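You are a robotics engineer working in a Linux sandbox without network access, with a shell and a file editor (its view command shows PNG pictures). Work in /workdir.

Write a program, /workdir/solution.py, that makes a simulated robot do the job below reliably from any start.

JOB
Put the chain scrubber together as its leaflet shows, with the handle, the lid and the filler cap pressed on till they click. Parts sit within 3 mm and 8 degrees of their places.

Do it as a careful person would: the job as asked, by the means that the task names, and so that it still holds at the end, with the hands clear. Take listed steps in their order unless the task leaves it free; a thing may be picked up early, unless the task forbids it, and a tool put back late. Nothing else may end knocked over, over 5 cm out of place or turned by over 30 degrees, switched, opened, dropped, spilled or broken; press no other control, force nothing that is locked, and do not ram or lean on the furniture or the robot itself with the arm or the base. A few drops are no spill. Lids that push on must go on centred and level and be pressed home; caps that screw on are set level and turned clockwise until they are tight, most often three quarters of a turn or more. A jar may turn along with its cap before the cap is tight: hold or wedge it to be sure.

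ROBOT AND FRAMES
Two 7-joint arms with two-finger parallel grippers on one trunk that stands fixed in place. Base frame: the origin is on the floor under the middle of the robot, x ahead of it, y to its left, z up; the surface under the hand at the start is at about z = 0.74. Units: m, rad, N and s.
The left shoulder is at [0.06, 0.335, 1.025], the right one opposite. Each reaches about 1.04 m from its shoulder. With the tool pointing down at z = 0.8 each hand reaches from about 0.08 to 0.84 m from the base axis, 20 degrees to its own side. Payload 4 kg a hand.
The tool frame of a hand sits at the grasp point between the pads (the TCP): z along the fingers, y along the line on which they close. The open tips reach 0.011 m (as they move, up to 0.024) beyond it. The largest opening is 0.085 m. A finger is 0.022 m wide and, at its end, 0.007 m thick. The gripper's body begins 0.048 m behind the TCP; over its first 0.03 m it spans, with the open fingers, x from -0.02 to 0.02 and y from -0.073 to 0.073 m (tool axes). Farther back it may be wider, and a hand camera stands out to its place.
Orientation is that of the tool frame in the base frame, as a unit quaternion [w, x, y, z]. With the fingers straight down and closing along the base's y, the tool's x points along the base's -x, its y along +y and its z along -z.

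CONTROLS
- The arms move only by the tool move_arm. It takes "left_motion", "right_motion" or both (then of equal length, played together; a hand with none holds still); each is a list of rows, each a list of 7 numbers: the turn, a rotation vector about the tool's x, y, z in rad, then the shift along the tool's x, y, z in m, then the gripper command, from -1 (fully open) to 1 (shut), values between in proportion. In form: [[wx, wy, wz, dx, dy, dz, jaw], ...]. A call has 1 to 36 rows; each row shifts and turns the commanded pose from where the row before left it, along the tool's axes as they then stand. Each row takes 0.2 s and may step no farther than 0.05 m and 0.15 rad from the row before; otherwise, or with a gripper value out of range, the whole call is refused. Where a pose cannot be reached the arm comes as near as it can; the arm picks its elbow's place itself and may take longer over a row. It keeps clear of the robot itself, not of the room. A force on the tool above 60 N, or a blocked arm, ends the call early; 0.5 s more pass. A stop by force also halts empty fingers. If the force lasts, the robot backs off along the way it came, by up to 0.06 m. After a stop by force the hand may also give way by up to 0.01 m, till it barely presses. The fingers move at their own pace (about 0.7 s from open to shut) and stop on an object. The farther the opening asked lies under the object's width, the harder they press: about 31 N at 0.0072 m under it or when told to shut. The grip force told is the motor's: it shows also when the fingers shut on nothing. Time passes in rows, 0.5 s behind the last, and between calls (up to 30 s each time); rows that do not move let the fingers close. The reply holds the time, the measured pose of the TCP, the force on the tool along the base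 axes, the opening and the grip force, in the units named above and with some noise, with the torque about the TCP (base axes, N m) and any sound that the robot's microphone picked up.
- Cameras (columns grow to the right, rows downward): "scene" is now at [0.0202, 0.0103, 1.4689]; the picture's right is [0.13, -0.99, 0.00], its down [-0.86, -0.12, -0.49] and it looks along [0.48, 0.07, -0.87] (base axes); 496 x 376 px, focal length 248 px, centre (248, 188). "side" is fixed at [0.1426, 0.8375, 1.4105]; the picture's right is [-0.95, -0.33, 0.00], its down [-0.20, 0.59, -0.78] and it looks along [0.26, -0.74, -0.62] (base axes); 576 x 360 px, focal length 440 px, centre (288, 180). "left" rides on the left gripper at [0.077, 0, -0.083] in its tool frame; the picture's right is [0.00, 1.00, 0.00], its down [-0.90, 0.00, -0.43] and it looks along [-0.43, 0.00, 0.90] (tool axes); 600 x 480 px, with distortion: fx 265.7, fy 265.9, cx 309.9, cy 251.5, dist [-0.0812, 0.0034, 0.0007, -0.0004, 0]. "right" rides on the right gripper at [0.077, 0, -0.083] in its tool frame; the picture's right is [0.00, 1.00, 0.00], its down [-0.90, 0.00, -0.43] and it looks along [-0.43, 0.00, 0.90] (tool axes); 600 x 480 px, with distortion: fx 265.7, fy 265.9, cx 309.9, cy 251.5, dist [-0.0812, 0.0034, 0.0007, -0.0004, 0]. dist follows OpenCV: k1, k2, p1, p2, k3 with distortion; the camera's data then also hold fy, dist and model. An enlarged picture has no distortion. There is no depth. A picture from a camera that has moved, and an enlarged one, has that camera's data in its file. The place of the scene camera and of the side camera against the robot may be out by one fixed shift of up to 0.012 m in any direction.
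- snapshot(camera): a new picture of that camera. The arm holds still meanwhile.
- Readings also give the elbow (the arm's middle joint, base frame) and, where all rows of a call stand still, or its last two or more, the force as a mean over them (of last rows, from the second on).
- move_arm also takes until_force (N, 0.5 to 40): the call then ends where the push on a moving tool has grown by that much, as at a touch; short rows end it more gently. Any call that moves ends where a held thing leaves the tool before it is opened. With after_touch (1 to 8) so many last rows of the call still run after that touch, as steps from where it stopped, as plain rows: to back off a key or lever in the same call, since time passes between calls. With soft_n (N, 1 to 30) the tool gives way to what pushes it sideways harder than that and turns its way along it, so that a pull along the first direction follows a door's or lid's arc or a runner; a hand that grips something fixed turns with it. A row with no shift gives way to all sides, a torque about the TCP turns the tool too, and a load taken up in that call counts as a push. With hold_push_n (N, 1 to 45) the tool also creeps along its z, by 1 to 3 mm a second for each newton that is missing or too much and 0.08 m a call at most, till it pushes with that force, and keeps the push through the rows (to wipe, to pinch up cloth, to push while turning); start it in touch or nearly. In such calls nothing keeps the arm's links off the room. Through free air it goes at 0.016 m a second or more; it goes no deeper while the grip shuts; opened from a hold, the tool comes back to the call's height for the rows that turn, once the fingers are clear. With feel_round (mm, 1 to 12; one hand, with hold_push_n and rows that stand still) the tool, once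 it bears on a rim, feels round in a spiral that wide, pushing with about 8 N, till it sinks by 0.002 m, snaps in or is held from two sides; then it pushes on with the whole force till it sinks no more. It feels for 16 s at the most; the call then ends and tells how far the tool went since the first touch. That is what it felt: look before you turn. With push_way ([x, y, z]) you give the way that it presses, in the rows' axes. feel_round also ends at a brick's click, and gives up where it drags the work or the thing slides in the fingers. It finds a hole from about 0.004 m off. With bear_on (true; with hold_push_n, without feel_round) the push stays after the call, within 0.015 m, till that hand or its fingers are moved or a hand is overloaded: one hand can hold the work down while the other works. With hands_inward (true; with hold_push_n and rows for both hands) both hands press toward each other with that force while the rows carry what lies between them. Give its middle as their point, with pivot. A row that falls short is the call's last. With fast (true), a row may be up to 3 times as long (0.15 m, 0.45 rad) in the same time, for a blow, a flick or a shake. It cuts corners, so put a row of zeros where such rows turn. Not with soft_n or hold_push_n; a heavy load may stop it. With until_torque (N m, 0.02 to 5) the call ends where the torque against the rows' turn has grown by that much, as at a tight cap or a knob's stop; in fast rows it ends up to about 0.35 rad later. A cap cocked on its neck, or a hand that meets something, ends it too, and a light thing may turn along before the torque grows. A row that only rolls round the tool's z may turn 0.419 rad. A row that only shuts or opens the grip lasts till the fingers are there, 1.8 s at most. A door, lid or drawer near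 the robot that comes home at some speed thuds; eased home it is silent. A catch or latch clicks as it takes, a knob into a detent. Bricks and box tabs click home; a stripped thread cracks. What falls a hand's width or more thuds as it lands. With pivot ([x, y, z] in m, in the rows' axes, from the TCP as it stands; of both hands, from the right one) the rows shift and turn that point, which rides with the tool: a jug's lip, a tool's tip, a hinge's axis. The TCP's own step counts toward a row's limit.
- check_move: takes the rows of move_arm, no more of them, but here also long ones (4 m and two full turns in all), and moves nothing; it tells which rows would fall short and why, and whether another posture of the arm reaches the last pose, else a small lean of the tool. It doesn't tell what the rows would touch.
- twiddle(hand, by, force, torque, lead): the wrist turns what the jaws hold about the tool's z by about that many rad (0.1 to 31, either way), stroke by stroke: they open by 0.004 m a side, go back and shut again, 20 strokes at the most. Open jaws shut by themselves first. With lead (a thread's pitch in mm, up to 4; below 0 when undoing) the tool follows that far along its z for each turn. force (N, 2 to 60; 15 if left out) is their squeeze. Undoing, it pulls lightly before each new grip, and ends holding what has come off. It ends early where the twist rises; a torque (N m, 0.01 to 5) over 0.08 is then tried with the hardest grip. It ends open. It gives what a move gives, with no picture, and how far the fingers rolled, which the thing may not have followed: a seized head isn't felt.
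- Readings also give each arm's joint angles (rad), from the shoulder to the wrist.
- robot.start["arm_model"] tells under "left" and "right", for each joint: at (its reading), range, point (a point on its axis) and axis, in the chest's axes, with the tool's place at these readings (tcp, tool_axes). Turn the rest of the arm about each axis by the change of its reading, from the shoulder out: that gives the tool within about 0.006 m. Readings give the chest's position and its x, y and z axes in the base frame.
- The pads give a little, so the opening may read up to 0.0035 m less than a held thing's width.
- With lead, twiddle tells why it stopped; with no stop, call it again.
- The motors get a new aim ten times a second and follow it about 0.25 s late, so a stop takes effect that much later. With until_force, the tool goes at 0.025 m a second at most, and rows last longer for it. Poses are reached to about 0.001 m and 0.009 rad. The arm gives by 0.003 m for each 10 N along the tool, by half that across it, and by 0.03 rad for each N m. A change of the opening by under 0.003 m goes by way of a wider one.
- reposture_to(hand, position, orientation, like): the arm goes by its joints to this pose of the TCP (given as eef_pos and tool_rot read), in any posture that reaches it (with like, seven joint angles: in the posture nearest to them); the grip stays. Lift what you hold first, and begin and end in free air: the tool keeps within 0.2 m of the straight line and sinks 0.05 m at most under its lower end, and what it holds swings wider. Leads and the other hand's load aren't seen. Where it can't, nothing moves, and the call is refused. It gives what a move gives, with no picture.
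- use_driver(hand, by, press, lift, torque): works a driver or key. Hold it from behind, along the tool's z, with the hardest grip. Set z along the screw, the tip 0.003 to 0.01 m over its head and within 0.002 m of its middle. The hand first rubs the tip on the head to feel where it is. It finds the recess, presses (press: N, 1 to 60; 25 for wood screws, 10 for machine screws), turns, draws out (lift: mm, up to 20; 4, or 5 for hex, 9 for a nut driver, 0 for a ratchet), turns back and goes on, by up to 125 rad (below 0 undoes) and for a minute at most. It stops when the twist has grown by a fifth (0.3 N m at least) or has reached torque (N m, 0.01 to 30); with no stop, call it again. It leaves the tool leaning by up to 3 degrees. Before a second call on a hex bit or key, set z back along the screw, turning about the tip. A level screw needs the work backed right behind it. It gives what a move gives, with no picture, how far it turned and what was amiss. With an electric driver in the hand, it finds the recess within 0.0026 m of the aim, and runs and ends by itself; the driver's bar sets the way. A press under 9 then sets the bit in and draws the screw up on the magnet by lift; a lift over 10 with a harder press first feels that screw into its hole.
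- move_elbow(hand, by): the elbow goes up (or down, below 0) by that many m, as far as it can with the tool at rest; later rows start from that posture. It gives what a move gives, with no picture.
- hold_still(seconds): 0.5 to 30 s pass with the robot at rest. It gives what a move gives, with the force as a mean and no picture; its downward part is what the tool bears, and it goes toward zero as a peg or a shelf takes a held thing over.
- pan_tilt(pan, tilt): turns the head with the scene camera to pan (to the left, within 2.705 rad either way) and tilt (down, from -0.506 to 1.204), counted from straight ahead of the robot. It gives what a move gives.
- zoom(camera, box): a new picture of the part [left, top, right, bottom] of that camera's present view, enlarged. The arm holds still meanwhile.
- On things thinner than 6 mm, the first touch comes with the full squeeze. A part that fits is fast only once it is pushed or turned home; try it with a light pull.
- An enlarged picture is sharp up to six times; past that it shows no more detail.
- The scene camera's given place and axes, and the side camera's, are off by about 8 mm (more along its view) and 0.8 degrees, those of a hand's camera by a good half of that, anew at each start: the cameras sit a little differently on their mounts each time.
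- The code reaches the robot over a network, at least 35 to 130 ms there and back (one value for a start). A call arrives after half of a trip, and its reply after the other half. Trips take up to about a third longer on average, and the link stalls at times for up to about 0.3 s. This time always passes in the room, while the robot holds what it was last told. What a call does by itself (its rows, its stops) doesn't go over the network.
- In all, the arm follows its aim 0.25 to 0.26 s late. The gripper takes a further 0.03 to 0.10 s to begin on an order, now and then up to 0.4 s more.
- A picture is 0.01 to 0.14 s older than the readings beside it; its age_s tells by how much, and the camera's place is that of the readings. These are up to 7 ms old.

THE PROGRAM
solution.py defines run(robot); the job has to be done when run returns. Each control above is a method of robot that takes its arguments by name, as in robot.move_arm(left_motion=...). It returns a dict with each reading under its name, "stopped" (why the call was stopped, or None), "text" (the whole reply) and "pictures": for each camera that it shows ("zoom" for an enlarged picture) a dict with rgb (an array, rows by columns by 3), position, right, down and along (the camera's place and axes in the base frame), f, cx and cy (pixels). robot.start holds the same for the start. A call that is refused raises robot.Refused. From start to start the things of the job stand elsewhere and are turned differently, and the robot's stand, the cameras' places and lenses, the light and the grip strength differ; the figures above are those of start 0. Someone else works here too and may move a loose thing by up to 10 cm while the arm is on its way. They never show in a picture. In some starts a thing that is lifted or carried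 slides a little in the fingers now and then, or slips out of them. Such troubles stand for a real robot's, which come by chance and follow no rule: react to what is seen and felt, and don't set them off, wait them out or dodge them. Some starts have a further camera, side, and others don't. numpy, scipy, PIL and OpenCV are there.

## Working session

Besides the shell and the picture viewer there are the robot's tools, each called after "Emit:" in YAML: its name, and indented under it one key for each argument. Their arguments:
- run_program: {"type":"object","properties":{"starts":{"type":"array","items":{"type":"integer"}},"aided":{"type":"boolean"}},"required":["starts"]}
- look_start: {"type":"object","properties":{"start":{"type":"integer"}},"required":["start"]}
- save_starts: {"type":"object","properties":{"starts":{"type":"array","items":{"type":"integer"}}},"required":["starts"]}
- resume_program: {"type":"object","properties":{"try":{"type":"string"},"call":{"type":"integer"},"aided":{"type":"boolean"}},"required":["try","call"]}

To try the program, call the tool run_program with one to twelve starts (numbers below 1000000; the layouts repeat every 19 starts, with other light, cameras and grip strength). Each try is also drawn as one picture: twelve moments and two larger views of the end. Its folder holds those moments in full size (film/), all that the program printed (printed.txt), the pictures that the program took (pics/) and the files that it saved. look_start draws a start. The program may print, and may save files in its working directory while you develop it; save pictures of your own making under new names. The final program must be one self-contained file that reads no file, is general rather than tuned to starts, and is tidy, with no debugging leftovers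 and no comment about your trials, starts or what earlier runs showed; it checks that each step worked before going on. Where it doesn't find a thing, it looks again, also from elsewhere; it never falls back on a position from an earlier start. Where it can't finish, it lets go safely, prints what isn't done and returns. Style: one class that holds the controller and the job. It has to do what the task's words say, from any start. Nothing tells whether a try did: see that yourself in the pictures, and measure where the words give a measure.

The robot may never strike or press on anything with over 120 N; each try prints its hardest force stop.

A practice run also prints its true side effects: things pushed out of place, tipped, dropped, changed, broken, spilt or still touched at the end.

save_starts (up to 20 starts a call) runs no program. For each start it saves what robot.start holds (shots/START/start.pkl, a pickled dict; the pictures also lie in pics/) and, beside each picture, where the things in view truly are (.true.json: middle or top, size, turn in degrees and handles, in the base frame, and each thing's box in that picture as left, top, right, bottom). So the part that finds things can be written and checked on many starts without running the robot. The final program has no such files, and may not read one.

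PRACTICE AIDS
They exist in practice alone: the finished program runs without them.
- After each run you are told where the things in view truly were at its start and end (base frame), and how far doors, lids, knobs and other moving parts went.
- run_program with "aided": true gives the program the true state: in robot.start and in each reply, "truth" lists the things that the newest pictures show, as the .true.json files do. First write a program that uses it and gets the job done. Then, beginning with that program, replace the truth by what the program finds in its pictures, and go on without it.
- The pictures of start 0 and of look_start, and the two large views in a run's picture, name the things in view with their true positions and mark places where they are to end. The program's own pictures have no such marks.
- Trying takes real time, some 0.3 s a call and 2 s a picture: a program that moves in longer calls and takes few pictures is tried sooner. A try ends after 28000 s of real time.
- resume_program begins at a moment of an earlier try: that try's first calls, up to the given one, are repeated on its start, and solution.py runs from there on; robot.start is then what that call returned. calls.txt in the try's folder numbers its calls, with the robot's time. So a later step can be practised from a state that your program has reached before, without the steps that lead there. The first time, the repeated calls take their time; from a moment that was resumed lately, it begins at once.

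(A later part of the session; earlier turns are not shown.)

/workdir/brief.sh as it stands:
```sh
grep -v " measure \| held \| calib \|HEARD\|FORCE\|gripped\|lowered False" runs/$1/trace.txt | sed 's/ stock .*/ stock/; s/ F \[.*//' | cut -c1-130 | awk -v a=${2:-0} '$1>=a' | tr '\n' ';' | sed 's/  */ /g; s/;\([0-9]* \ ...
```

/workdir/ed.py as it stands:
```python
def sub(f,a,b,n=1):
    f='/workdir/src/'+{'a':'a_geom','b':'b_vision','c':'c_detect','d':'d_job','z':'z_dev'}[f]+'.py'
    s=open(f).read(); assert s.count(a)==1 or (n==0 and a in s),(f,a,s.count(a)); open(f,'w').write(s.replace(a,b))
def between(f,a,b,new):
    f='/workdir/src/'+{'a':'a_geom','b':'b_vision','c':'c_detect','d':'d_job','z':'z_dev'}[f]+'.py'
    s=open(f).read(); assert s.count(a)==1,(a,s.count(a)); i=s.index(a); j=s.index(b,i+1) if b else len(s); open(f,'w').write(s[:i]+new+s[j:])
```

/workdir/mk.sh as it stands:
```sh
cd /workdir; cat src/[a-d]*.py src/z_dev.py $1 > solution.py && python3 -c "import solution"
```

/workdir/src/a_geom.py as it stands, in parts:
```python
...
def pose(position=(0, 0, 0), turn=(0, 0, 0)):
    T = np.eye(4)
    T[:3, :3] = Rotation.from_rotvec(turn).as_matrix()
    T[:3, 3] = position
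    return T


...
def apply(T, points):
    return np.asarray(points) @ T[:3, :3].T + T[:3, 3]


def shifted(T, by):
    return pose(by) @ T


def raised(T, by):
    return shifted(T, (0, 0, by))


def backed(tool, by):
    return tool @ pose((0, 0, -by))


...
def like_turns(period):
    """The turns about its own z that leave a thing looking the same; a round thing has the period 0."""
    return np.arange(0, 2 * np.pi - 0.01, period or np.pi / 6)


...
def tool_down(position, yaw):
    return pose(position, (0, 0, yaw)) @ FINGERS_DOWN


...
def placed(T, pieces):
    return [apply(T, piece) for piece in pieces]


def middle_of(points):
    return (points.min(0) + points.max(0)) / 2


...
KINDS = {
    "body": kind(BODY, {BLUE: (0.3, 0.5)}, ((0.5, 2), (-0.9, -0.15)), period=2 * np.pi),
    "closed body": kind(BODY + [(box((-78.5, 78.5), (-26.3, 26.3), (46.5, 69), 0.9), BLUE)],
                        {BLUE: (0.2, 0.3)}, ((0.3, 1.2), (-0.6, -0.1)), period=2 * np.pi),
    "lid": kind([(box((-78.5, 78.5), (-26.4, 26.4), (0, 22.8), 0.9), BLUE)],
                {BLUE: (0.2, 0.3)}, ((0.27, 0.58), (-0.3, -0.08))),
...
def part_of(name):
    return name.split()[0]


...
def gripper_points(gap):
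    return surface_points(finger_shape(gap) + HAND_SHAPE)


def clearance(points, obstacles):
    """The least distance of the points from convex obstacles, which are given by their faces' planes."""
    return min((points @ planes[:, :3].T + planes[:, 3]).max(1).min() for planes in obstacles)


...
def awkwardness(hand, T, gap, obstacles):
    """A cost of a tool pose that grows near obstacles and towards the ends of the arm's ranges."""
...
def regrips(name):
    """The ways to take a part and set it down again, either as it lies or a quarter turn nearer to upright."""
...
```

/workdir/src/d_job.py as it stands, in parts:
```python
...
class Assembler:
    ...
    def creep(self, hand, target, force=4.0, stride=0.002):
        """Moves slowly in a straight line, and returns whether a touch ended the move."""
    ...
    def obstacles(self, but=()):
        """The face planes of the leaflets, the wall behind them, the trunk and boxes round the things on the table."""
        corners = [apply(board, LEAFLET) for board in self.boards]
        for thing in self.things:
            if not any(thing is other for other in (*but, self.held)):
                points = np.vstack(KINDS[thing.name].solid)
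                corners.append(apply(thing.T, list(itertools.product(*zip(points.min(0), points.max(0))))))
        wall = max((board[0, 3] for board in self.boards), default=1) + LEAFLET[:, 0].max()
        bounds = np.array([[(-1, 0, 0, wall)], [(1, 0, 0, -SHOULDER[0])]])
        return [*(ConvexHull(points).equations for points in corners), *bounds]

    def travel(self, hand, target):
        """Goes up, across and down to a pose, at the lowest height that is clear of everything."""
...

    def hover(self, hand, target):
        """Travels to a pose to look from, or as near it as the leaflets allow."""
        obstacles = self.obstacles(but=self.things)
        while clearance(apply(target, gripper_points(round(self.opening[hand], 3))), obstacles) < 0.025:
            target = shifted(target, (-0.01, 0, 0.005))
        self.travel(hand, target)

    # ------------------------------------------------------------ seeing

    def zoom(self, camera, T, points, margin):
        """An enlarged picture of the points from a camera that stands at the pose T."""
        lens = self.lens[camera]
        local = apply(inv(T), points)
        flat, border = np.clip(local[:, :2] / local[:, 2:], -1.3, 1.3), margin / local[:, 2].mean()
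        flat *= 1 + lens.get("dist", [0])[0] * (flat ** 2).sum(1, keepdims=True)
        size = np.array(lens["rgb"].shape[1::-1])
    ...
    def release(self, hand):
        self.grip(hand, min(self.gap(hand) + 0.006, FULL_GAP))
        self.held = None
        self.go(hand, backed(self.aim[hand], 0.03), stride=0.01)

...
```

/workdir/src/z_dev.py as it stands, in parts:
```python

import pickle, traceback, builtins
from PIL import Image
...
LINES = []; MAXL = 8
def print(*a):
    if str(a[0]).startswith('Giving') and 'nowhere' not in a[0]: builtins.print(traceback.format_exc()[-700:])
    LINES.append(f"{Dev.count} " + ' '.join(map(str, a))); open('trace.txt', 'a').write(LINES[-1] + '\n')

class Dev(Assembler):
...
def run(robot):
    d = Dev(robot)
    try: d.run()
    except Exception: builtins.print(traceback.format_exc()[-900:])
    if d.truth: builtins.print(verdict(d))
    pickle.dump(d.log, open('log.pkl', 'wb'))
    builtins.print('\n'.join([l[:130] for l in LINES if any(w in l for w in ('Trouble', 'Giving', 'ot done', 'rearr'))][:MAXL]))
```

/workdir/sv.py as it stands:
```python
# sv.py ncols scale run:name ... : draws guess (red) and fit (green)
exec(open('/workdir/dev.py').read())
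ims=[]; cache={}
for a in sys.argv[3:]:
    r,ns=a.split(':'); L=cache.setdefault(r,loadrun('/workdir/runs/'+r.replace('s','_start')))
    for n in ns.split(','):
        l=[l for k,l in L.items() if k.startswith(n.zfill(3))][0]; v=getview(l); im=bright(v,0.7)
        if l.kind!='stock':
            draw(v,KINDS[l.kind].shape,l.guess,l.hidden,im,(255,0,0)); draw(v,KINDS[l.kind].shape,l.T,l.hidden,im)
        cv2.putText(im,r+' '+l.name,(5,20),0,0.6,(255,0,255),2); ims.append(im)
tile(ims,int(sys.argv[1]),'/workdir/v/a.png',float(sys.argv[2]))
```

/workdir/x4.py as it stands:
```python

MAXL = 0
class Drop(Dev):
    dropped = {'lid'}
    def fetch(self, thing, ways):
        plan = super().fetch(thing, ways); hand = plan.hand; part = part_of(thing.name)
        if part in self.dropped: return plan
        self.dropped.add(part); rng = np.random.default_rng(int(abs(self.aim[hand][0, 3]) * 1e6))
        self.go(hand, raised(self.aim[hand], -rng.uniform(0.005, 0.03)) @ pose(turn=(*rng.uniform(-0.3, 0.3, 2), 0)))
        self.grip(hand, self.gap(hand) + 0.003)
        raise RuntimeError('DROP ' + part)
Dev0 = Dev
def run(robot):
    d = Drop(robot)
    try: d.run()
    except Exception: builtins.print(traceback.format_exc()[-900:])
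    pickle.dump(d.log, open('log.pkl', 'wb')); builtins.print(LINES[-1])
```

```bash
cd /workdir; ls -la --time-style=full-iso runs/022_start13 | head -20; ls -la --time-style=full-iso runs/022_start11 | sed -n '2,6p'; ls -lat --time-style=full-iso runs/022_start11 | head -5; tail -3 runs/022_start11/calls.txt; cat runs/022_start11/printed.txt; ls -lt --time-style=full-iso runs/021_start*/trace.txt; uptime; ps aux --sort=-%cpu | head -4 | cut -c1-200
```

```text
total 16564
drwxr-xr-x  4 agent agent   4096 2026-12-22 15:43:40.832072755 +0000 .
drwxr-xr-x 63 agent agent   4096 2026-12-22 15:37:33.992059348 +0000 ..
drwxr-xr-x  2 agent agent  12288 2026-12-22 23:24:20.554482984 +0000 .link
-rw-r--r--  1 agent agent 386611 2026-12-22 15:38:01.804060364 +0000 015_sight_body.png
-rw-r--r--  1 agent agent 344234 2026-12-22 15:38:03.128060413 +0000 016_calib_body.png
-rw-r--r--  1 agent agent 333150 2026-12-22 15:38:06.676060542 +0000 018_calib_body.png
-rw-r--r--  1 agent agent 334501 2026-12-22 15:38:10.412060679 +0000 020_calib_body.png
-rw-r--r--  1 agent agent 332007 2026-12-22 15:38:14.008060810 +0000 022_calib_body.png
-rw-r--r--  1 agent agent 319117 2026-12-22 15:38:18.120060961 +0000 024_calib_body.png
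-rw-r--r--  1 agent agent 340561 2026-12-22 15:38:30.044061396 +0000 028_sight_body.png
-rw-r--r--  1 agent agent 316363 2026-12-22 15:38:31.284061442 +0000 029_calib_body.png
-rw-r--r--  1 agent agent 341605 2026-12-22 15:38:34.712061567 +0000 031_calib_body.png
-rw-r--r--  1 agent agent 342063 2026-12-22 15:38:38.092061691 +0000 033_calib_body.png
-rw-r--r--  1 agent agent 299210 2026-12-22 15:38:41.472061814 +0000 035_calib_body.png
-rw-r--r--  1 agent agent 337984 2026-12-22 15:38:45.300061954 +0000 037_calib_body.png
-rw-r--r--  1 agent agent 460630 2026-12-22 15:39:00.340062504 +0000 045_stock.png
-rw-r--r--  1 agent agent 259011 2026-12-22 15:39:03.272062611 +0000 048_measure_pad.png
-rw-r--r--  1 agent agent 267396 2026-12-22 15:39:05.212062682 +0000 050_measure_pad.png
-rw-r--r--  1 agent agent 282082 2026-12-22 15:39:12.252062939 +0000 057_held_pad.png
drwxr-xr-x  4 agent agent    4096 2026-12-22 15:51:26.916089790 +0000 .
drwxr-xr-x 63 agent agent    4096 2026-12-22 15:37:33.992059348 +0000 ..
-rw-r--r--  1 agent agent  357626 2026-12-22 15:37:58.876060257 +0000 014_sight_body.png
-rw-r--r--  1 agent agent  312594 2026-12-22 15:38:00.184060305 +0000 015_calib_body.png
-rw-r--r--  1 agent agent  312269 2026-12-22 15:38:03.704060434 +0000 017_calib_body.png
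total 30896
drwxr-xr-x  4 agent agent    4096 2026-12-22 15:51:26.916089790 +0000 .
drwxr-xr-x  2 agent agent    4096 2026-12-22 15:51:26.880089789 +0000 film
-rw-r--r--  1 agent agent 1944700 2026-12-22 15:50:50.966816883 +0000 log.pkl
-rw-r--r--  1 agent agent      55 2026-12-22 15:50:50.966816883 +0000 printed.txt
396 643.6 s move_arm
397 645.2 s move_arm
398 647.8 s move_arm
398 Not done: wheel, roller, magnet, handle, lid, cap.
-rw-r--r-- 1 agent agent 12837 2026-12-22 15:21:43.382824927 +0000 runs/021_start12/trace.txt
-rw-r--r-- 1 agent agent 11248 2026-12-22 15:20:45.738368373 +0000 runs/021_start8/trace.txt
-rw-r--r-- 1 agent agent 10928 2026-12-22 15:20:40.226562972 +0000 runs/021_start5/trace.txt
-rw-r--r-- 1 agent agent 11223 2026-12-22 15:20:33.049664690 +0000 runs/021_start2/trace.txt
-rw-r--r-- 1 agent agent 11292 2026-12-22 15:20:12.694358433 +0000 runs/021_start10/trace.txt
-rw-r--r-- 1 agent agent 10162 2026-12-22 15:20:02.734252706 +0000 runs/021_start3/trace.txt
 23:24:50 up 10:34,  0 users,  load average: 0.71, 0.93, 0.98
USER       PID %CPU %MEM    VSZ   RSS TTY      STAT START   TIME COMMAND
root         1  0.2  0.3  65684 13152 ?        S<Ll 12:50   1:43 /process_api --firecracker-init --addr 0.0.0.0:2024 --max-ws-buffer-size 32768 --block-local-connections --log-vsock-port 5002 --contro
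root      4563  0.1  0.0      0     0 ?        I    23:24   0:00 [kdamond.0]
```

```bash
cd /workdir && ls -lat --time-style=full-iso runs/022_start13 | head -9 | cut -c24-; tail -14 runs/022_start13/trace.txt | cut -c1-170; cat runs/022_start13/printed.txt | tail; tail -3 runs/022_start13/calls.txt; sh brief.sh 022_start13 50
```

```text
nt  12288 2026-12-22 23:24:20.554482984 +0000 .link
nt   6713 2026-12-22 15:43:42.832072829 +0000 trace.txt
nt 310703 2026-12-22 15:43:40.984072761 +0000 197_inspect_brush.png
nt   4096 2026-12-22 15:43:40.832072755 +0000 .
nt 326136 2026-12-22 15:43:40.832072755 +0000 195_inspect_brush.png
nt 315022 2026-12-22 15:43:40.688072750 +0000 193_inspect_brush.png
nt   4096 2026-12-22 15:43:40.119720214 +0000 pics
nt 462481 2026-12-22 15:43:20.744072021 +0000 190_stock.png
158 held brush q0.81 d[-0.2 -0.1  0. ] | [-0.5 -1.3 -1.6] 0.0 tilt 0
160 measure body q0.74 d[ 0.3 -0.2  0. ] | [-0.3 -0.3  0. ] 0.4 tilt 0
161 held brush q0.84 d[ 0.1 -0.2  0.2] | [-0.4 -0.7 -0.7] 0.0 tilt 0
165   lowered True d [ 0.4 -0.5 24.6] F [0.2, 0.4, 0.0] gap 0.0185 q3,6,7 [0.059, 0.667, -1.285] (-1.35) t 252.9
168 measure body q0.74 d[-0.1  0.2  0. ] | [-0.4 -0.1  0. ] 0.4 tilt 0
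169 held brush q0.83 d[ 0.1 -0.2 -0.1] | [-0.6 -0.7 -1.2] 0.0 tilt 0
173   lowered False d [ 0.2 -0.6 20.2] F [0.4, 0.0, -0.1] gap 0.0185 q3,6,7 [0.065, 0.654, -1.278] (-1.35) t 262.8
177 measure body q0.96 d[0.2 0.2 0. ] | [-0.2  0.1  0. ] 0.2 tilt 0
181   pressed brush False d [ 0.4  0.3 -0.5] F [-0.8, -0.4, 1.0] gap 0.0 q3,6,7 [0.185, 0.637, -1.733] (-1.91) t 274.7
191 stock body 0.88 | [-0.2  0.1  0. ] 0.2 tilt 0; wheel 0.66 | [-0.8  0.2  0. ] -1.3 tilt 90; wheel 0.64 | [-1.   0.4  0. ] -0.5 tilt 90; roller 0.57 | [-0.7  0.2  0. ] 
197 inspect brush on its side q0.76 d[ 0.8 -0.5 -0.4] | [-0.2 -0.1 -0.4] 89.8 tilt 90
197   next []
197 rearrange brush on its side
197 plan brush on its side 18.9 right 0.80 [0.352 0.066] -> brush
59 Trouble: DROP pad.;70 stock;76 inspect pad q0.93 d[ 0.3 -0.1 -0.2] | [-0. 0.3 -0.2] 0.3 tilt 0;76 next [(0.35, 'pad on its side')];76 plan pad 4.8 left 0.00 [0.441 0.395] -> pad;102 pressed pad False d [-0.2 -0.2 -0.5];103 plan brush 0.6 left 0.00 [0.339 0.053] -> brush;107 plan brush 0.8 left 0.00 [0.341 0.053] -> brush;110 sight brush q0.87 d[-16.1 91.5 0. ] | [ 0.1 -0.2 0. ] 0.0 tilt 0;116 inspect brush q1.00 d[-0.4 0.3 -0.6] | [-0.4 0.1 -0.6] 0.0 tilt 0;116 next [(0.46, 'brush on its side')];116 plan brush 0.1 left 0.00 [0.325 0.145] -> brush
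129 Trouble: DROP brush.;133 REPOSTURE left [-1.312, 0.349, -0.724, 1.548, 0.236, 1.333, -0.22];141 stock;147 inspect brush q0.93 d[ 0.6 0.3 -1.2] | [ 0.5 0.1 -1.2] 0.0 tilt 0;147 next [(0.51, 'brush on its side')];147 plan brush 0.0 left 0.00 [0.573 0.378] -> brush;165 lowered True d [ 0.4 -0.5 24.6];181 pressed brush False d [ 0.4 0.3 -0.5];191 stock;197 inspect brush on its side q0.76 d[ 0.8 -0.5 -0.4] | [-0.2 -0.1 -0.4] 89.8 tilt 90;197 next [];197 rearrange brush on its side;197 plan brush on its side 18.9 right 0.80 [0.352 0.066] -> brush;tail: cannot open 'runs/022_start13/calls.txt' for reading: No such file or directory
```

```bash
cd /workdir && grep -n "while \|itertools.count" src/*.py; timeout 100 python3 - <<'E'
exec(open('/workdir/dev.py').read())
trunk=[np.array([(1,0,0,-0.06)])]
w=[w for w in regrips('brush on its side') if w.outcome=='brush' and abs(w.grasp[2,0]-0.8)<0.02][0]
for yaw in range(0,360,30):
    T=pose((0.352,0.066,0.74),(0,0,np.radians(yaw)))@w.grasp; c=awkwardness('right',T,0.034,trunk)
    if c>30: continue
    t=backed(T,0.09); n=0
    while clearance(apply(t,gripper_points(0.085)),trunk)<0.025 and n<2000: t=shifted(t,(-0.01,0,0.005)); n+=1
    print(yaw,round(c,1),'loop steps',n)
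E
```

```text
src/c_detect.py:153:    while scores.max() > 0.35:
src/d_job.py:140:        while clearance(apply(target, gripper_points(round(self.opening[hand], 3))), obstacles) < 0.025:
src/d_job.py:515:        for moves in itertools.count():
0 18.3 loop steps 0
120 11.5 loop steps 0
150 11.2 loop steps 2000
180 18.9 loop steps 2000
210 17.2 loop steps 2000
270 14.6 loop steps 0
300 16.3 loop steps 0
330 9.5 loop steps 0
```

```bash
cd /workdir; python3 - <<'E'
exec(open('ed.py').read())
between('d','    def hover','    # ------------------------------------------------------------ seeing','''    def hover(self, hand, target):
        """Travels to a pose to look from, or as near it as the leaflets allow."""
        points, obstacles = gripper_points(round(self.opening[hand], 3)), self.obstacles(but=self.things)
        poses = [shifted(target, (-back, 0, back / 2)) for back in np.arange(0, 0.15, 0.01)]
        self.travel(hand, max(poses, key=lambda T: min(clearance(apply(T, points), obstacles), 0.025)))

''')
sub('d','''                points = np.vstack(KINDS[thing.name].solid)
                corners.append(apply(thing.T, list(itertools.product(*zip(points.min(0), points.max(0))))))
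''','''                solid = KINDS[thing.name].solid
                corners += placed(thing.T, map(bounding_box, solid if thing is self.body else [np.vstack(solid)]))
''')
sub('a','''def middle_of(points):''','''def bounding_box(points):
    return np.array(list(itertools.product(*zip(points.min(0), points.max(0)))))


def middle_of(points):''')
sub('c','''    while scores.max() > 0.35:''','''    while scores.max() > 0.35 and len(boards) < 4:''')
sub('z','import pickle, traceback, builtins','''import pickle, traceback, builtins, os, threading, sys
def watchdog(seconds):
    main = threading.get_ident()
    def bark():
        open('trace.txt', 'a').write('WATCHDOG\\n' + ''.join(traceback.format_stack(sys._current_frames()[main])[-6:])); os._exit(3)
    t = threading.Timer(seconds, bark); t.daemon = True; t.start()''')
sub('z','''    d = Dev(robot)
''','''    watchdog(2400); d = Dev(robot)
''')
s=open('x4.py').read().replace("    d = Drop(robot)","    watchdog(3000); d = Drop(robot)"); open('x4.py','w').write(s)
E
python3 sv.py 3 0.8 022s11:172,180,270
```

```text
(no output)
```

View /workdir/v/a.png

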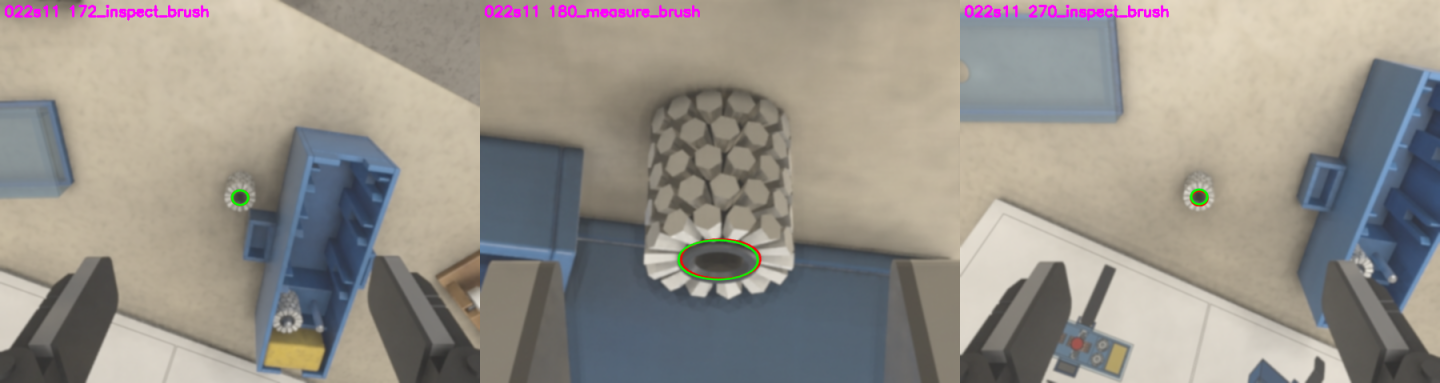

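```bash
cd /workdir && cat > x4.py <<'E'

class Drop(Dev):
    dropped = {'lid'}
    def persist(self, action, part):
        super().persist(action, part); return True
    def fetch(self, thing, ways):
        plan = super().fetch(thing, ways); hand = plan.hand; part = part_of(thing.name)
        if part in self.dropped or (part in ('brush', 'wheel') and not any(t.name == part and t.seat is not None for t in self.things)): return plan
        self.dropped.add(part); rng = np.random.default_rng(int(abs(self.aim[hand][0, 3]) * 1e6))
        ob = self.obstacles(); spots = sorted(self.open_spots, key=lambda s: -clearance(s[None], ob))[:8]
        about = {'pad': rng.integers(2), 'handle': 0, 'wheel': 0}.get(part, 1); turn = np.eye(3)[about] * {'roller': 0, 'wheel': rng.choice([0, 0.45]), 'handle': 0.5, 'pad': 0.8}.get(part, 0.85)
        T = min([tool_down(s + (0, 0, 0.07), y) @ pose(turn=turn * k) for s in spots for y in like_turns(0) + rng.random() for k in (1, -1)], key=lambda T: awkwardness(hand, raised(T, -0.025), 0.03, ob) + 3 * rng.random() - 9 * T[2, 0])
        self.travel(hand, T); self.creep(hand, raised(T, -0.06), 2.5); self.release(hand)
        raise RuntimeError('DROP ' + part)
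def run(robot):
    watchdog(3000); d = Drop(robot)
    try: d.run()
    except Exception: builtins.print(traceback.format_exc()[-900:])
    pickle.dump(d.log, open('log.pkl', 'wb')); builtins.print(LINES[-1])
E
sh mk.sh x4.py
```

```text
(no output)
```

Emit:
run_program:
  starts: [13,4,17]
  aided: true

```text
start 13: the program ran to its end; ended at 435 s after 274 calls; force stops 0; side effects: none; picture: runs/023_start13/film.png
truly, at the start (base frame, m): scrubber body middle [0.427, 0.116, 0.766], turned -99.0 degrees; brush wheel middle [0.445, 0.354, 0.765], turned -92.0 degrees; brush wheel middle [0.443, 0.286, 0.765], turned -92.0 degrees; guide roller middle [0.441, 0.228, 0.765], turned -92.0 degrees; side brush middle [0.572, 0.378, 0.75], turned 174.0 degrees; side brush middle [0.341, 0.053, 0.75], turned -115.0 degrees; wiper pad middle [0.418, 0.413, 0.754], turned 13.0 degrees; swarf magnet middle [0.345, 0.375, 0.751], turned 42.0 degrees; scrubber handle middle [0.418, -0.251, 0.76], turned -94.0 degrees; scrubber lid middle [0.412, -0.086, 0.751], turned -47.0 degrees; filler cap middle [0.337, -0.2, 0.748], turned -43.0 degrees; leaflet middle [0.596, 0.099, 0.873], turned -90.0 degrees; brush stand middle [0.443, 0.295, 0.754], turned -92.0 degrees; scrap tray middle [0.383, 0.565, 0.754], turned -90.0 degrees; new gear middle [0.433, 0.655, 0.746], turned -90.0 degrees
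truly, at the end (base frame, m): scrubber body middle [0.426, 0.116, 0.766], turned -98.0 degrees; brush wheel middle [0.445, 0.354, 0.765], turned -92.0 degrees; brush wheel middle [0.443, 0.286, 0.765], turned -92.0 degrees; guide roller middle [0.441, 0.228, 0.765], turned -92.0 degrees; side brush middle [0.382, -0.142, 0.749], turned 115.0 degrees; side brush middle [0.438, 0.149, 0.776], turned -85.0 degrees; wiper pad middle [0.432, 0.177, 0.776], turned -98.0 degrees; swarf magnet middle [0.345, 0.375, 0.751], turned 42.0 degrees; scrubber handle middle [0.418, -0.251, 0.76], turned -94.0 degrees; scrubber lid middle [0.412, -0.086, 0.751], turned -47.0 degrees; filler cap middle [0.337, -0.2, 0.748], turned -43.0 degrees; leaflet middle [0.596, 0.099, 0.873], turned -90.0 degrees
274 The chain scrubber is assembled.

start 4: the program ran to its end; ended at 1733 s after 907 calls; force stops 0; side effects: none; picture: runs/023_start4/film.png
truly, at the start (base frame, m): scrubber body middle [0.47, 0.11, 0.766], turned -94.0 degrees; brush wheel middle [0.446, 0.394, 0.765], turned -101.0 degrees; brush wheel middle [0.433, 0.327, 0.765], turned -101.0 degrees; guide roller middle [0.422, 0.27, 0.765], turned -101.0 degrees; side brush middle [0.389, 0.134, 0.75], turned 129.0 degrees; side brush middle [0.352, 0.462, 0.75], turned 82.0 degrees; wiper pad middle [0.348, 0.512, 0.754], turned -83.0 degrees; swarf magnet middle [0.333, 0.355, 0.751], turned 25.0 degrees; scrubber handle middle [0.399, -0.091, 0.76], turned -21.0 degrees; scrubber lid middle [0.478, -0.069, 0.751], turned -95.0 degrees; filler cap middle [0.385, 0.054, 0.748], turned -140.0 degrees; scrap tray middle [0.433, 0.565, 0.754], turned -90.0 degrees; new gear middle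 [0.483, 0.655, 0.746], turned -90.0 degrees; leaflet middle [0.644, 0.77, 0.873], turned -90.0 degrees; brush stand middle [0.435, 0.336, 0.754], turned -101.0 degrees; leaflet middle [0.639, 0.165, 0.873], turned -87.0 degrees
truly, at the end (base frame, m): scrubber body middle [0.466, 0.112, 0.766], turned -94.0 degrees; brush wheel middle [0.462, 0.077, 0.771], turned -94.0 degrees; brush wheel middle [0.464, 0.115, 0.771], turned -93.0 degrees; guide roller middle [0.46, 0.05, 0.778], turned 86.0 degrees; side brush middle [0.476, 0.146, 0.776], turned 127.0 degrees; side brush middle [0.457, 0.147, 0.776], turned -28.0 degrees; wiper pad middle [0.467, 0.172, 0.776], turned 85.0 degrees; swarf magnet middle [0.497, 0.11, 0.755], turned -93.0 degrees; scrubber handle middle [0.388, 0.117, 0.773], turned -93.0 degrees; scrubber lid middle [0.464, 0.112, 0.798], turned -93.0 degrees; filler cap middle [0.464, 0.112, 0.812], turned 51.0 degrees; scrap tray middle [0.433, 0.565, 0.754], turned -90.0 degrees; new gear middle [0.483, 0.655, 0.746], turned -90.0 degrees; leaflet middle [0.644, 0.77, 0.873], turned -90.0 degrees; brush stand middle [0.434, 0.335, 0.754], turned -101.0 degrees
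907 The chain scrubber is assembled.

start 17: the program ran to its end; ended at 1602 s after 853 calls; force stops 0; side effects: none; picture: runs/023_start17/film.png
truly, at the start (base frame, m): scrubber body middle [0.401, 0.117, 0.766], turned -95.0 degrees; brush wheel middle [0.449, 0.362, 0.765], turned -91.0 degrees; brush wheel middle [0.448, 0.294, 0.765], turned -91.0 degrees; guide roller middle [0.447, 0.236, 0.765], turned -91.0 degrees; side brush middle [0.514, 0.195, 0.75], turned 164.0 degrees; side brush middle [0.362, 0.232, 0.75], turned -31.0 degrees; wiper pad middle [0.645, 0.361, 0.754], turned 169.0 degrees; swarf magnet middle [0.61, 0.407, 0.751], turned -151.0 degrees; scrubber handle middle [0.504, -0.229, 0.76], turned 98.0 degrees; scrubber lid middle [0.437, -0.086, 0.751], turned 79.0 degrees; filler cap middle [0.411, -0.203, 0.748], turned 49.0 degrees; leaflet middle [0.646, 0.089, 0.873], turned -92.0 degrees; brush stand middle [0.448, 0.302, 0.754], turned -91.0 degrees
truly, at the end (base frame, m): scrubber body middle [0.401, 0.115, 0.766], turned -96.0 degrees; brush wheel middle [0.395, 0.081, 0.771], turned -96.0 degrees; brush wheel middle [0.399, 0.119, 0.771], turned -95.0 degrees; guide roller middle [0.392, 0.054, 0.778], turned 84.0 degrees; side brush middle [0.392, 0.152, 0.776], turned -83.0 degrees; side brush middle [0.412, 0.15, 0.776], turned -30.0 degrees; wiper pad middle [0.524, -0.004, 0.754], turned 122.0 degrees; swarf magnet middle [0.431, 0.113, 0.755], turned 84.0 degrees; scrubber handle middle [0.527, 0.198, 0.76], turned -11.0 degrees; scrubber lid middle [0.399, 0.116, 0.798], turned 84.0 degrees; filler cap middle [0.399, 0.116, 0.812], turned 169.0 degrees; scrap tray middle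 [0.433, 0.565, 0.754], turned -90.0 degrees; new gear middle [0.483, 0.655, 0.746], turned -90.0 degrees; leaflet middle [0.644, 0.77, 0.873], turned -90.0 degrees; brush stand middle [0.448, 0.302, 0.754], turned -91.0 degrees
853 The chain scrubber is assembled.
```

```bash
cd /workdir; sed -i 's/lowered False"/lowered False\\|REPOST\\| next \\| stock \\|rearrange"/; s/cut -c1-130/sed "s# d\\[[^]]*\\]##" | cut -c1-130/' brief.sh; for s in 13 4 17; do sh brief.sh 023_start$s 50; done
```

```text
61 Trouble: DROP pad.;78 inspect pad on its side q0.98 | [0.2 0. 0.3] 40.8 tilt 90;78 plan pad on its side 33.2 left 0.80 [0.339 0.206] -> pad
80 Trouble: the left hand did not arrive (out of reach).;97 inspect pad on its side q1.00 | [0.1 0. 0.4] 40.7 tilt 90;97 plan pad on its side 42.5 right 0.80 [0.339 0.206] -> pad;122 inspect pad q0.96 | [-0. 0.4 0. ] 0.2 tilt 180;122 plan pad 2.9 left 0.00 [0.344 0.214] -> pad;150 pressed pad False d [-0.3 0.1 -0.5];151 plan brush 0.0 left 0.00 [0.339 0.052] -> brush;177 pressed brush False d [-0. 0.4 -0.6];178 plan brush 0.0 left 0.00 [0.571 0.378] -> brush
193 Trouble: DROP brush.
195 Trouble: the left hand did not arrive (out of reach).
197 Trouble: the left hand did not arrive (out of reach).
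199 Trouble: the left hand did not arrive (out of reach).
201 Trouble: the left hand did not arrive (out of reach).;201 plan wheel 0.1 left 0.00 [0.441 0.286] -> wheel
202 Trouble: the left hand did not arrive (out of reach).
204 Trouble: the left hand did not arrive (out of reach).
206 Trouble: the left hand did not arrive (out of reach).
208 Trouble: the left hand did not arrive (out of reach).
210 Trouble: the left hand did not arrive (out of reach).
211 Trouble: the left hand did not arrive (out of reach).
213 Trouble: the left hand did not arrive (out of reach).
215 Trouble: the left hand did not arrive (out of reach).
217 Trouble: the left hand did not arrive (out of reach).
219 Trouble: the left hand did not arrive (out of reach).;219 plan roller 114.0 left 0.00 [0.44 0.228] -> roller;219 plan roller 50.2 left 0.00 [0.44 0.228] -> roller
220 Trouble: the left hand did not arrive (out of reach).
222 Trouble: the left hand did not arrive (out of reach).
224 Trouble: the left hand did not arrive (out of reach).
226 Trouble: the left hand did not arrive (out of reach).
228 Trouble: the left hand did not arrive (out of reach).;228 plan magnet 21.0 left 0.00 [0.342 0.374] -> magnet
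229 Trouble: the left hand did not arrive (out of reach).
231 Trouble: the left hand did not arrive (out of reach).
233 Trouble: the left hand did not arrive (out of reach).
235 Trouble: the left hand did not arrive (out of reach).
237 Trouble: the left hand did not arrive (out of reach).
238 Trouble: the left hand did not arrive (out of reach).
240 Trouble: the left hand did not arrive (out of reach).
242 Trouble: the left hand did not arrive (out of reach).
244 Trouble: the left hand did not arrive (out of reach).
246 Trouble: the left hand did not arrive (out of reach).;246 plan lid 0.4 left 0.00 [ 0.412 -0.089] -> lid
247 Trouble: the left hand did not arrive (out of reach).
249 Trouble: the left hand did not arrive (out of reach).
251 Trouble: the left hand did not arrive (out of reach).
253 Trouble: the left hand did not arrive (out of reach).
255 Trouble: the left hand did not arrive (out of reach).;255 plan cap 0.4 left 0.00 [ 0.337 -0.203] -> cap
256 Trouble: the left hand did not arrive (out of reach).
258 Trouble: the left hand did not arrive (out of reach).
260 Trouble: the left hand did not arrive (out of reach).
262 Trouble: the left hand did not arrive (out of reach).
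264 Trouble: the left hand did not arrive (out of reach).
266 Trouble: the left hand did not arrive (out of reach).
268 Trouble: the left hand did not arrive (out of reach).
270 Trouble: the left hand did not arrive (out of reach).
272 Trouble: the left hand did not arrive (out of reach).
274 Trouble: the left hand did not arrive (out of reach).;274 The chain scrubber is assembled.;
61 Trouble: DROP pad.;78 inspect pad q0.91 | [0. 0.1 0.2] 1.0 tilt 0;78 plan pad 3.8 left 0.00 [0.397 0.234] -> pad;104 pressed pad False d [-0.2 -0.3 -0.5];105 plan brush 0.1 left 0.00 [0.388 0.133] -> brush;123 lowered True d [-0.7 -0.5 22.6];131 pressed brush False d [-0.3 -0.1 -0.6];132 plan brush 0.1 left 0.00 [0.351 0.462] -> brush
148 Trouble: DROP brush.;165 inspect brush on its side q0.76 | [-0.2 -0. -0.4] 89.8 tilt 90;165 plan brush on its side 24.0 left 0.80 [0.352 0.48 ] -> brush
166 Trouble: the left hand did not arrive (out of reach).;183 inspect brush on its side q0.75 | [-0.1 -0.1 -0.1] 88.8 tilt 90;183 plan brush on its side 26.6 left 0.87 [0.352 0.48 ] -> brush
185 Trouble: the left hand did not arrive (out of reach).;203 inspect brush on its side q0.74 | [-0.1 0. 0.1] 89.8 tilt 90;203 plan brush on its side 50.1 left 0.00 [0.352 0.48 ] -> brush on its side;232 inspect brush on its side q0.76 | [-0. -0.3 -0.1] 89.8 tilt 90;232 plan brush on its side 27.6 left 0.80 [0.37 0.161] -> brush;255 inspect brush q1.00 | [ 0.2 -0.3 -0.5] 0.0 tilt 180;255 plan brush 0.0 left 0.00 [0.357 0.205] -> brush;281 pressed brush False d [-0.2 -0.4 -0.6];282 plan wheel 0.2 left 0.00 [0.432 0.328] -> wheel;308 pressed wheel False d [ 0.1 -0.4 -0.7];309 plan wheel 0.3 left 0.00 [0.444 0.395] -> wheel
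324 Trouble: DROP wheel.;341 inspect wheel astray q0.95 | [-0.4 -0.3 -0. ] 7.0 tilt 41;341 plan wheel astray 5.3 left 0.00 [0.376 0.189] -> wheel;367 pressed wheel False d [-0.6 -0.1 -0.9];368 plan roller 0.1 left 0.00 [0.421 0.271] -> roller
383 Trouble: DROP roller.;400 inspect roller astray q0.67 | [ 0.3 -0.2 0.2] 0.4 tilt 90;400 plan roller astray 0.1 left 0.00 [0.374 0.186] -> roller;426 pressed roller False d [-0.7 0.8 -0.6];427 plan magnet 18.9 left 0.00 [0.331 0.355] -> magnet
442 Trouble: DROP magnet.;459 inspect magnet on its side q0.79 | [-0.3 0.3 0.1] -89.7 tilt 90;459 plan magnet on its side 5.4 right 0.80 [0.342 0.403] -> magnet;483 inspect magnet q0.87 | [ 22.7 -271.5 -53. ] 76.2 tilt 90;483 plan magnet 2.8 right 0.00 [0.366 0.131] -> magnet;501 lowered True d [ 0.3 -0.4 12.4];509 lowered True d [ 0.6 -0.2 12.3];517 lowered True d [ 0.2 -0.2 12.4];525 lowered True d [-0.3 -0.2 11.7];533 lowered True d [ 1.1 -0.9 12.3];541 lowered True d [-0.3 -0.7 12. ]
542 Trouble: the magnet does not go in.;562 inspect magnet q0.95 | [-132.1 23.8 -90.7] 3.8 tilt 180;562 plan magnet 3.5 right 0.00 [0.366 0.132] -> magnet;582 lowered True d [ 0.9 -0.2 12.5];598 pressed magnet False d [ 0.6 -0.2 -0.4];606 inspect handle q0.95 | [-0.5 -0.5 0.5] 0.2 tilt 0;606 plan handle 2.4 right 0.00 [ 0.399 -0.092] -> handle;633 inspect handle q0.96 | [ 0.3 -0.2 0.8] 0.5 tilt 0;633 plan handle 3.5 right 0.00 [ 0.4 -0.086] -> handle
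648 Trouble: DROP handle.;665 inspect handle on its left q0.80 | [-0.1 0.3 0.1] -108.8 tilt 90;665 plan handle on its left 15.6 left 0.61 [ 0.396 -0.055] -> handle on its end;690 inspect handle on its end q0.99 | [-0.1 -0.1 -0. ] -89.5 tilt 90;690 plan handle on its end 14.1 left -0.80 [0.339 0.434] -> handle;712 inspect handle q0.99 | [-0.5 -0. 0.8] 0.5 tilt 0;712 plan handle 0.5 left 0.00 [0.364 0.131] -> handle;730 lowered True d [-0.8 -0.7 -0.7];738 pressed handle True d [-0.2 -0.4 -0.2];739 plan lid 0.1 left 0.00 [ 0.478 -0.069] -> lid;757 lowered True d [-0.1 -0.1 1. ];766 pressed lid True d [-0.2 0. -0.8];767 plan cap 18.6 left -0.23 [0.384 0.053] -> cap
783 Trouble: DROP cap.;801 inspect cap on its head q0.61 | [-1.6 -0.5 2.4] 0.0 tilt 53;801 plan cap on its head 11.3 left 0.80 [ 0.452 -0.074] -> cap on its side;829 inspect cap on its side q0.80 | [0.5 0.4 0.3] -90.3 tilt 90;829 plan cap on its side 6.8 right -0.61 [ 0.431 -0.081] -> cap
830 Trouble: the right hand did not arrive (out of reach).;849 inspect cap on its side q0.79 | [0.5 0.4 0.2] -90.4 tilt 90;849 plan cap on its side 10.5 left -0.61 [ 0.432 -0.081] -> cap;876 inspect cap q0.81 | [0.1 0.5 0.2] 0.0 tilt 0;876 plan cap 0.5 right 0.00 [ 0.437 -0.081] -> cap;903 pressed cap True d [-0.3 0.1 -0.8];907 The chain scrubber is assembled.;
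61 Trouble: DROP pad.;79 inspect pad q0.50 | [-0.8 -0. -4.4] 0.3 tilt 30
112 Giving up: the pad is nowhere to be seen.;112 plan brush 0.0 left 0.00 [0.362 0.232] -> brush;138 pressed brush False d [-0.5 0.6 -0.5];139 plan brush 0.7 left 0.00 [0.515 0.195] -> brush
154 Trouble: DROP brush.;171 inspect brush on its side q0.75 | [-0.3 0.7 -0.8] -88.4 tilt 90;171 plan brush on its side 52.6 left -0.50 [0.55 0.354] -> brush on its side;175 plan brush on its side 52.6 left -0.50 [0.55 0.354] -> brush on its side;178 sight brush on its side q0.51 q0.51 d[ 14.8 -112.4 0.8] q0.44 d[60.1 51.5 0.8] | [-1.2 -0. 0. ] 74.4 tilt 90;184 inspect brush on its side q0.80 | [-0.5 0.1 -0.7] 89.6 tilt 90;184 plan brush on its side 21.7 left 0.80 [0.504 0.408] -> brush;209 inspect brush q1.00 | [-0.4 0.5 -0.7] 0.0 tilt 0;209 plan brush 0.0 left 0.00 [0.533 0.384] -> brush;235 pressed brush False d [-0.5 -0.9 -0.5];236 plan wheel 0.1 left 0.00 [0.449 0.295] -> wheel;262 pressed wheel False d [-1.2 -0.8 -0.7];263 plan wheel 0.2 left 0.00 [0.45 0.363] -> wheel
278 Trouble: DROP wheel.;296 inspect wheel astray q0.89 | [ 0.4 0.3 -0.3] 0.3 tilt 90;296 plan wheel astray 0.3 left 0.00 [0.475 0.033] -> wheel;322 pressed wheel False d [ 0.6 0.6 -0.6];323 plan roller 5.7 left 0.00 [0.447 0.236] -> roller
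338 Trouble: DROP roller.;355 inspect roller astray q0.82 | [ 0.1 -0.2 -0.2] -0.6 tilt 90;355 plan roller astray 0.4 left 0.00 [0.533 0.387] -> roller;381 pressed roller False d [-0.6 -1.2 -0.4];382 plan magnet 0.4 left 0.00 [0.614 0.409] -> magnet
398 Trouble: DROP magnet.;416 inspect magnet on its side q0.82 | [-0.3 -0.4 -0. ] -89.7 tilt 90;416 plan magnet on its side 12.3 left 0.80 [0.632 0.383] -> magnet;441 inspect magnet q0.96 | [0.2 0.2 0. ] 0.0 tilt 0;441 plan magnet 0.5 left 0.00 [0.632 0.386] -> magnet;459 lowered True d [ 1.1 0.5 12.3];467 lowered True d [ 0.4 0.2 12.5];475 lowered True d [-0.5 -0. 12.4];483 lowered True d [ 1.2 -0. 12.3];491 lowered True d [ 1.1 -0. 12. ];499 lowered True d [ 0.1 0.7 12.1]
500 Trouble: the magnet does not go in.;521 inspect magnet q0.98 | [-0.3 -0.2 -0. ] -0.6 tilt 0;521 plan magnet 0.5 left 0.00 [0.632 0.386] -> magnet;539 lowered True d [ 0.2 0.6 12.1];555 pressed magnet False d [-0.3 1.2 -0.5];563 inspect handle q0.96 | [ 0.1 -0.3 0.4] 0.1 tilt 0;563 plan handle 0.6 right 0.00 [ 0.504 -0.229] -> handle
578 Trouble: DROP handle.;595 inspect handle on its right q0.89 | [ 0.1 0.4 -0.1] -97.9 tilt 90;595 plan handle on its right 11.5 right 0.61 [0.487 0.076] -> handle on its end
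610 Trouble: the right hand did not arrive (out of reach).;630 inspect handle on its right q0.87 | [ 0.3 0.4 -0.3] -86.2 tilt 90;630 plan handle on its right 8.6 right 0.61 [0.491 0.074] -> handle on its end
644 Trouble: the right hand did not arrive (out of reach).;663 inspect handle on its right q0.90 | [-0.5 -0. 0.2] -86.8 tilt 90;663 plan handle on its right 7.1 right 0.61 [0.497 0.075] -> handle on its end
678 Trouble: the right hand did not arrive (out of reach).;698 inspect handle on its right q0.90 | [-0.5 -0.1 -0.3] -86.7 tilt 90;698 plan handle on its right 7.5 right 0.61 [0.493 0.072] -> handle on its end
712 Trouble: the right hand did not arrive (out of reach).;712 plan lid 0.1 right 0.00 [ 0.436 -0.087] -> lid;730 lowered True d [ 2.3 -0.2 5.5];738 lowered True d [1.4 0.8 5. ];746 lowered True d [1. 0.2 1.1];755 pressed lid True d [ 1.6 0. -0.9];756 plan cap 0.0 right 0.00 [ 0.409 -0.204] -> cap
771 Trouble: DROP cap.;789 inspect cap on its side q0.56 | [ 0.1 -0.2 -1.9] -124.3 tilt 53;789 plan cap on its side 9.7 left -0.50 [0.454 0.005] -> cap;792 sight cap on its side q0.58 | [ 1.6 -0.4 0.2] 72.7 tilt 53;798 inspect cap on its side q0.57 | [ 0. -0.1 -1.5] -121.2 tilt 53;798 plan cap on its side 9.9 left -0.50 [0.454 0.005] -> cap;822 inspect cap q0.80 | [0. 0. 0.1] 0.0 tilt 0;822 plan cap 0.0 right 0.00 [ 0.462 -0.163] -> cap;849 pressed cap True d [ 0.3 0.4 -0.7];853 The chain scrubber is assembled.;
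```

```bash
cd /workdir; sed -i "s/ | tr '.n' ';'/ | uniq -f1 | tr '\\\\n' ';'/" brief.sh; f(){ awk -v a=$2 -v b=$3 '$1>=a&&$1<=b' runs/023_start$1/trace.txt | grep -v "FORCE\|next" | sed 's/ F \[.*gap/ gap/; s/ q3.*//; s/tilt.*//' | cut -c1-100; }; f 4 483 541; f 17 441 499; grep "calib" runs/023_start4/trace.txt | tail -5 | cut -c1-120
```

```text
483 inspect magnet q0.87 d[ 1.   0.3 -0. ] | [  22.7 -271.5  -53. ] 76.2 
483 plan magnet 2.8 right 0.00 [0.366 0.131] -> magnet
485 measure magnet q0.99 d[-0.1 -0.2  0. ] | [  22.6 -271.8  -53. ] 76.2 
487 measure magnet q1.00 d[ 0.3 -0.3  0. ] | [  22.9 -272.1  -53. ] 76.6 
492   gripped d [ 0.3 -0.1 -1.1] gap 0.0242
494 held magnet q1.00 d[ 0.  -0.2 -0. ] | [ 0.2 -0.2  0.1] 0.4 
496 measure body q0.96 d[ 1.  -0.4  0. ] | [-0.1  0.1  0. ] 0.1 
497 held magnet q1.00 d[ 0.1  0.  -0.1] | [ 0.6 -0.3  0.4] 0.4 
501   lowered True d [ 0.3 -0.4 12.4] gap 0.0242
504 measure body q0.95 d[-0.3  0.   0. ] | [-0.4  0.2  0. ] 0.1 
505 held magnet q0.98 d[ 0. -0. -0.] | [-0.1 -0.   0.5] -0.2 
509   lowered True d [ 0.6 -0.2 12.3] gap 0.0242
512 measure body q0.96 d[ 0.2 -0.2  0. ] | [-0.2 -0.   0. ] 0.1 
513 held magnet q1.00 d[ 0.  0. -0.] | [ 0.4 -0.2  0.5] -0.2 
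517   lowered True d [ 0.2 -0.2 12.4] gap 0.0242
520 measure body q0.96 d[-0.1 -0.1  0. ] | [-0.3 -0.1  0. ] 0.1 
521 held magnet q1.00 d[ 0.  0. -0.] | [-0.3 -0.7 -0.1] -0.1 
525   lowered True d [-0.3 -0.2 11.7] gap 0.0242
528 measure body q0.95 d[0.  0.2 0. ] | [-0.3  0.1  0. ] 0.1 
529 held magnet q1.00 d[ 0. -0. -0.] | [ 0.1 -0.5  0.1] 0.3 
533   lowered True d [ 1.1 -0.9 12.3] gap 0.0242
536 measure body q0.95 d[ 0.1 -0.1  0. ] | [-0.2  0.1  0. ] 0.1 
537 held magnet q1.00 d[ 0.1  0.1 -0. ] | [ 0.4  0.2 -0.1] 0.3 
541   lowered True d [-0.3 -0.7 12. ] gap 0.0242
441 inspect magnet q0.96 d[0.6 0.2 0. ] | [0.2 0.2 0. ] 0.0 
441 plan magnet 0.5 left 0.00 [0.632 0.386] -> magnet
443 measure magnet q0.94 d[-0.1 -0.   0. ] | [0.2 0.2 0. ] -0.1 
445 measure magnet q1.00 d[-0.   0.4  0. ] | [0.2 0.6 0. ] -0.0 
450   gripped d [-0.8  0.  -0.6] gap 0.0241
452 held magnet q1.00 d[0.2 0.1 0.3] | [ 0.   0.5 -0.1] 0.2 
454 measure body q0.98 d[-0.2  0.   0. ] | [ 0.3 -0.2  0. ] -0.4 
455 held magnet q1.00 d[-0. -0. -0.] | [ 0.7 -0.2  0.1] -0.2 
459   lowered True d [ 1.1  0.5 12.3] gap 0.0241
462 measure body q0.99 d[-0.1 -0.   0. ] | [ 0.2 -0.2  0. ] -0.4 
463 held magnet q1.00 d[0.  0.2 0. ] | [ 0.4 -0.7  0.7] -0.2 
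467   lowered True d [ 0.4  0.2 12.5] gap 0.0241
470 measure body q0.99 d[0.3 0.1 0. ] | [ 0.4 -0.2  0. ] -0.3 
471 held magnet q1.00 d[ 0.  0. -0.] | [ 0.9 -0.3 -0. ] -0.2 
475   lowered True d [-0.5 -0.  12.4] gap 0.0241
478 measure body q0.99 d[-0.2  0.1  0. ] | [ 0.3 -0.1  0. ] -0.3 
479 held magnet q1.00 d[-0. -0. -0.] | [ 0.5 -0.7  0.7] -0.2 
483   lowered True d [ 1.2 -0.  12.3] gap 0.0241
486 measure body q0.99 d[-0.1 -0.2  0. ] | [ 0.1 -0.3  0. ] -0.3 
487 held magnet q1.00 d[ 0.   0.1 -0. ] | [ 0.4 -0.2 -0.3] -0.2 
491   lowered True d [ 1.1 -0.  12. ] gap 0.0241
494 measure body q1.00 d[-0.2  0.   0. ] | [-0.  -0.3  0. ] -0.3 
495 held magnet q1.00 d[ 0.   0.1 -0. ] | [ 0.6 -0.6  0.2] -0.2 
499   lowered True d [ 0.1  0.7 12.1] gap 0.0241
29 calib body q1.00 d[-0.5  0.6  2.3] q0.85 d[-0.5  0.6  2.3] | [-4.3  0.5  2.3] -0.0 tilt 0
31 calib body q0.99 d[3.5 2.5 0.2] q0.73 d[3.5 2.4 0. ] | [-0.6  4.4  0.2] -0.1 tilt 0
33 calib body q0.97 d[-0.8  0.7  0.3] q0.91 d[-0.8  0.7  0.3] | [-0.7  0.3  0.3] -0.0 tilt 0
35 calib body q0.99 d[ 0.3  0.1 -0.1] q0.87 d[ 0.3  0.1 -0.1] | [-0.1  0.4 -0.1] 0.3 tilt 0
37 calib body q0.96 d[-0.2 -0.3  0.1] q0.86 d[-0.2 -0.3  0.1] | [-0.3 -0.   0.1] -0.1 tilt 0
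```

```bash
cd /workdir && python3 sv.py 4 0.7 023s4:504,505 023s17:462,463
```

```text
(no output)
```

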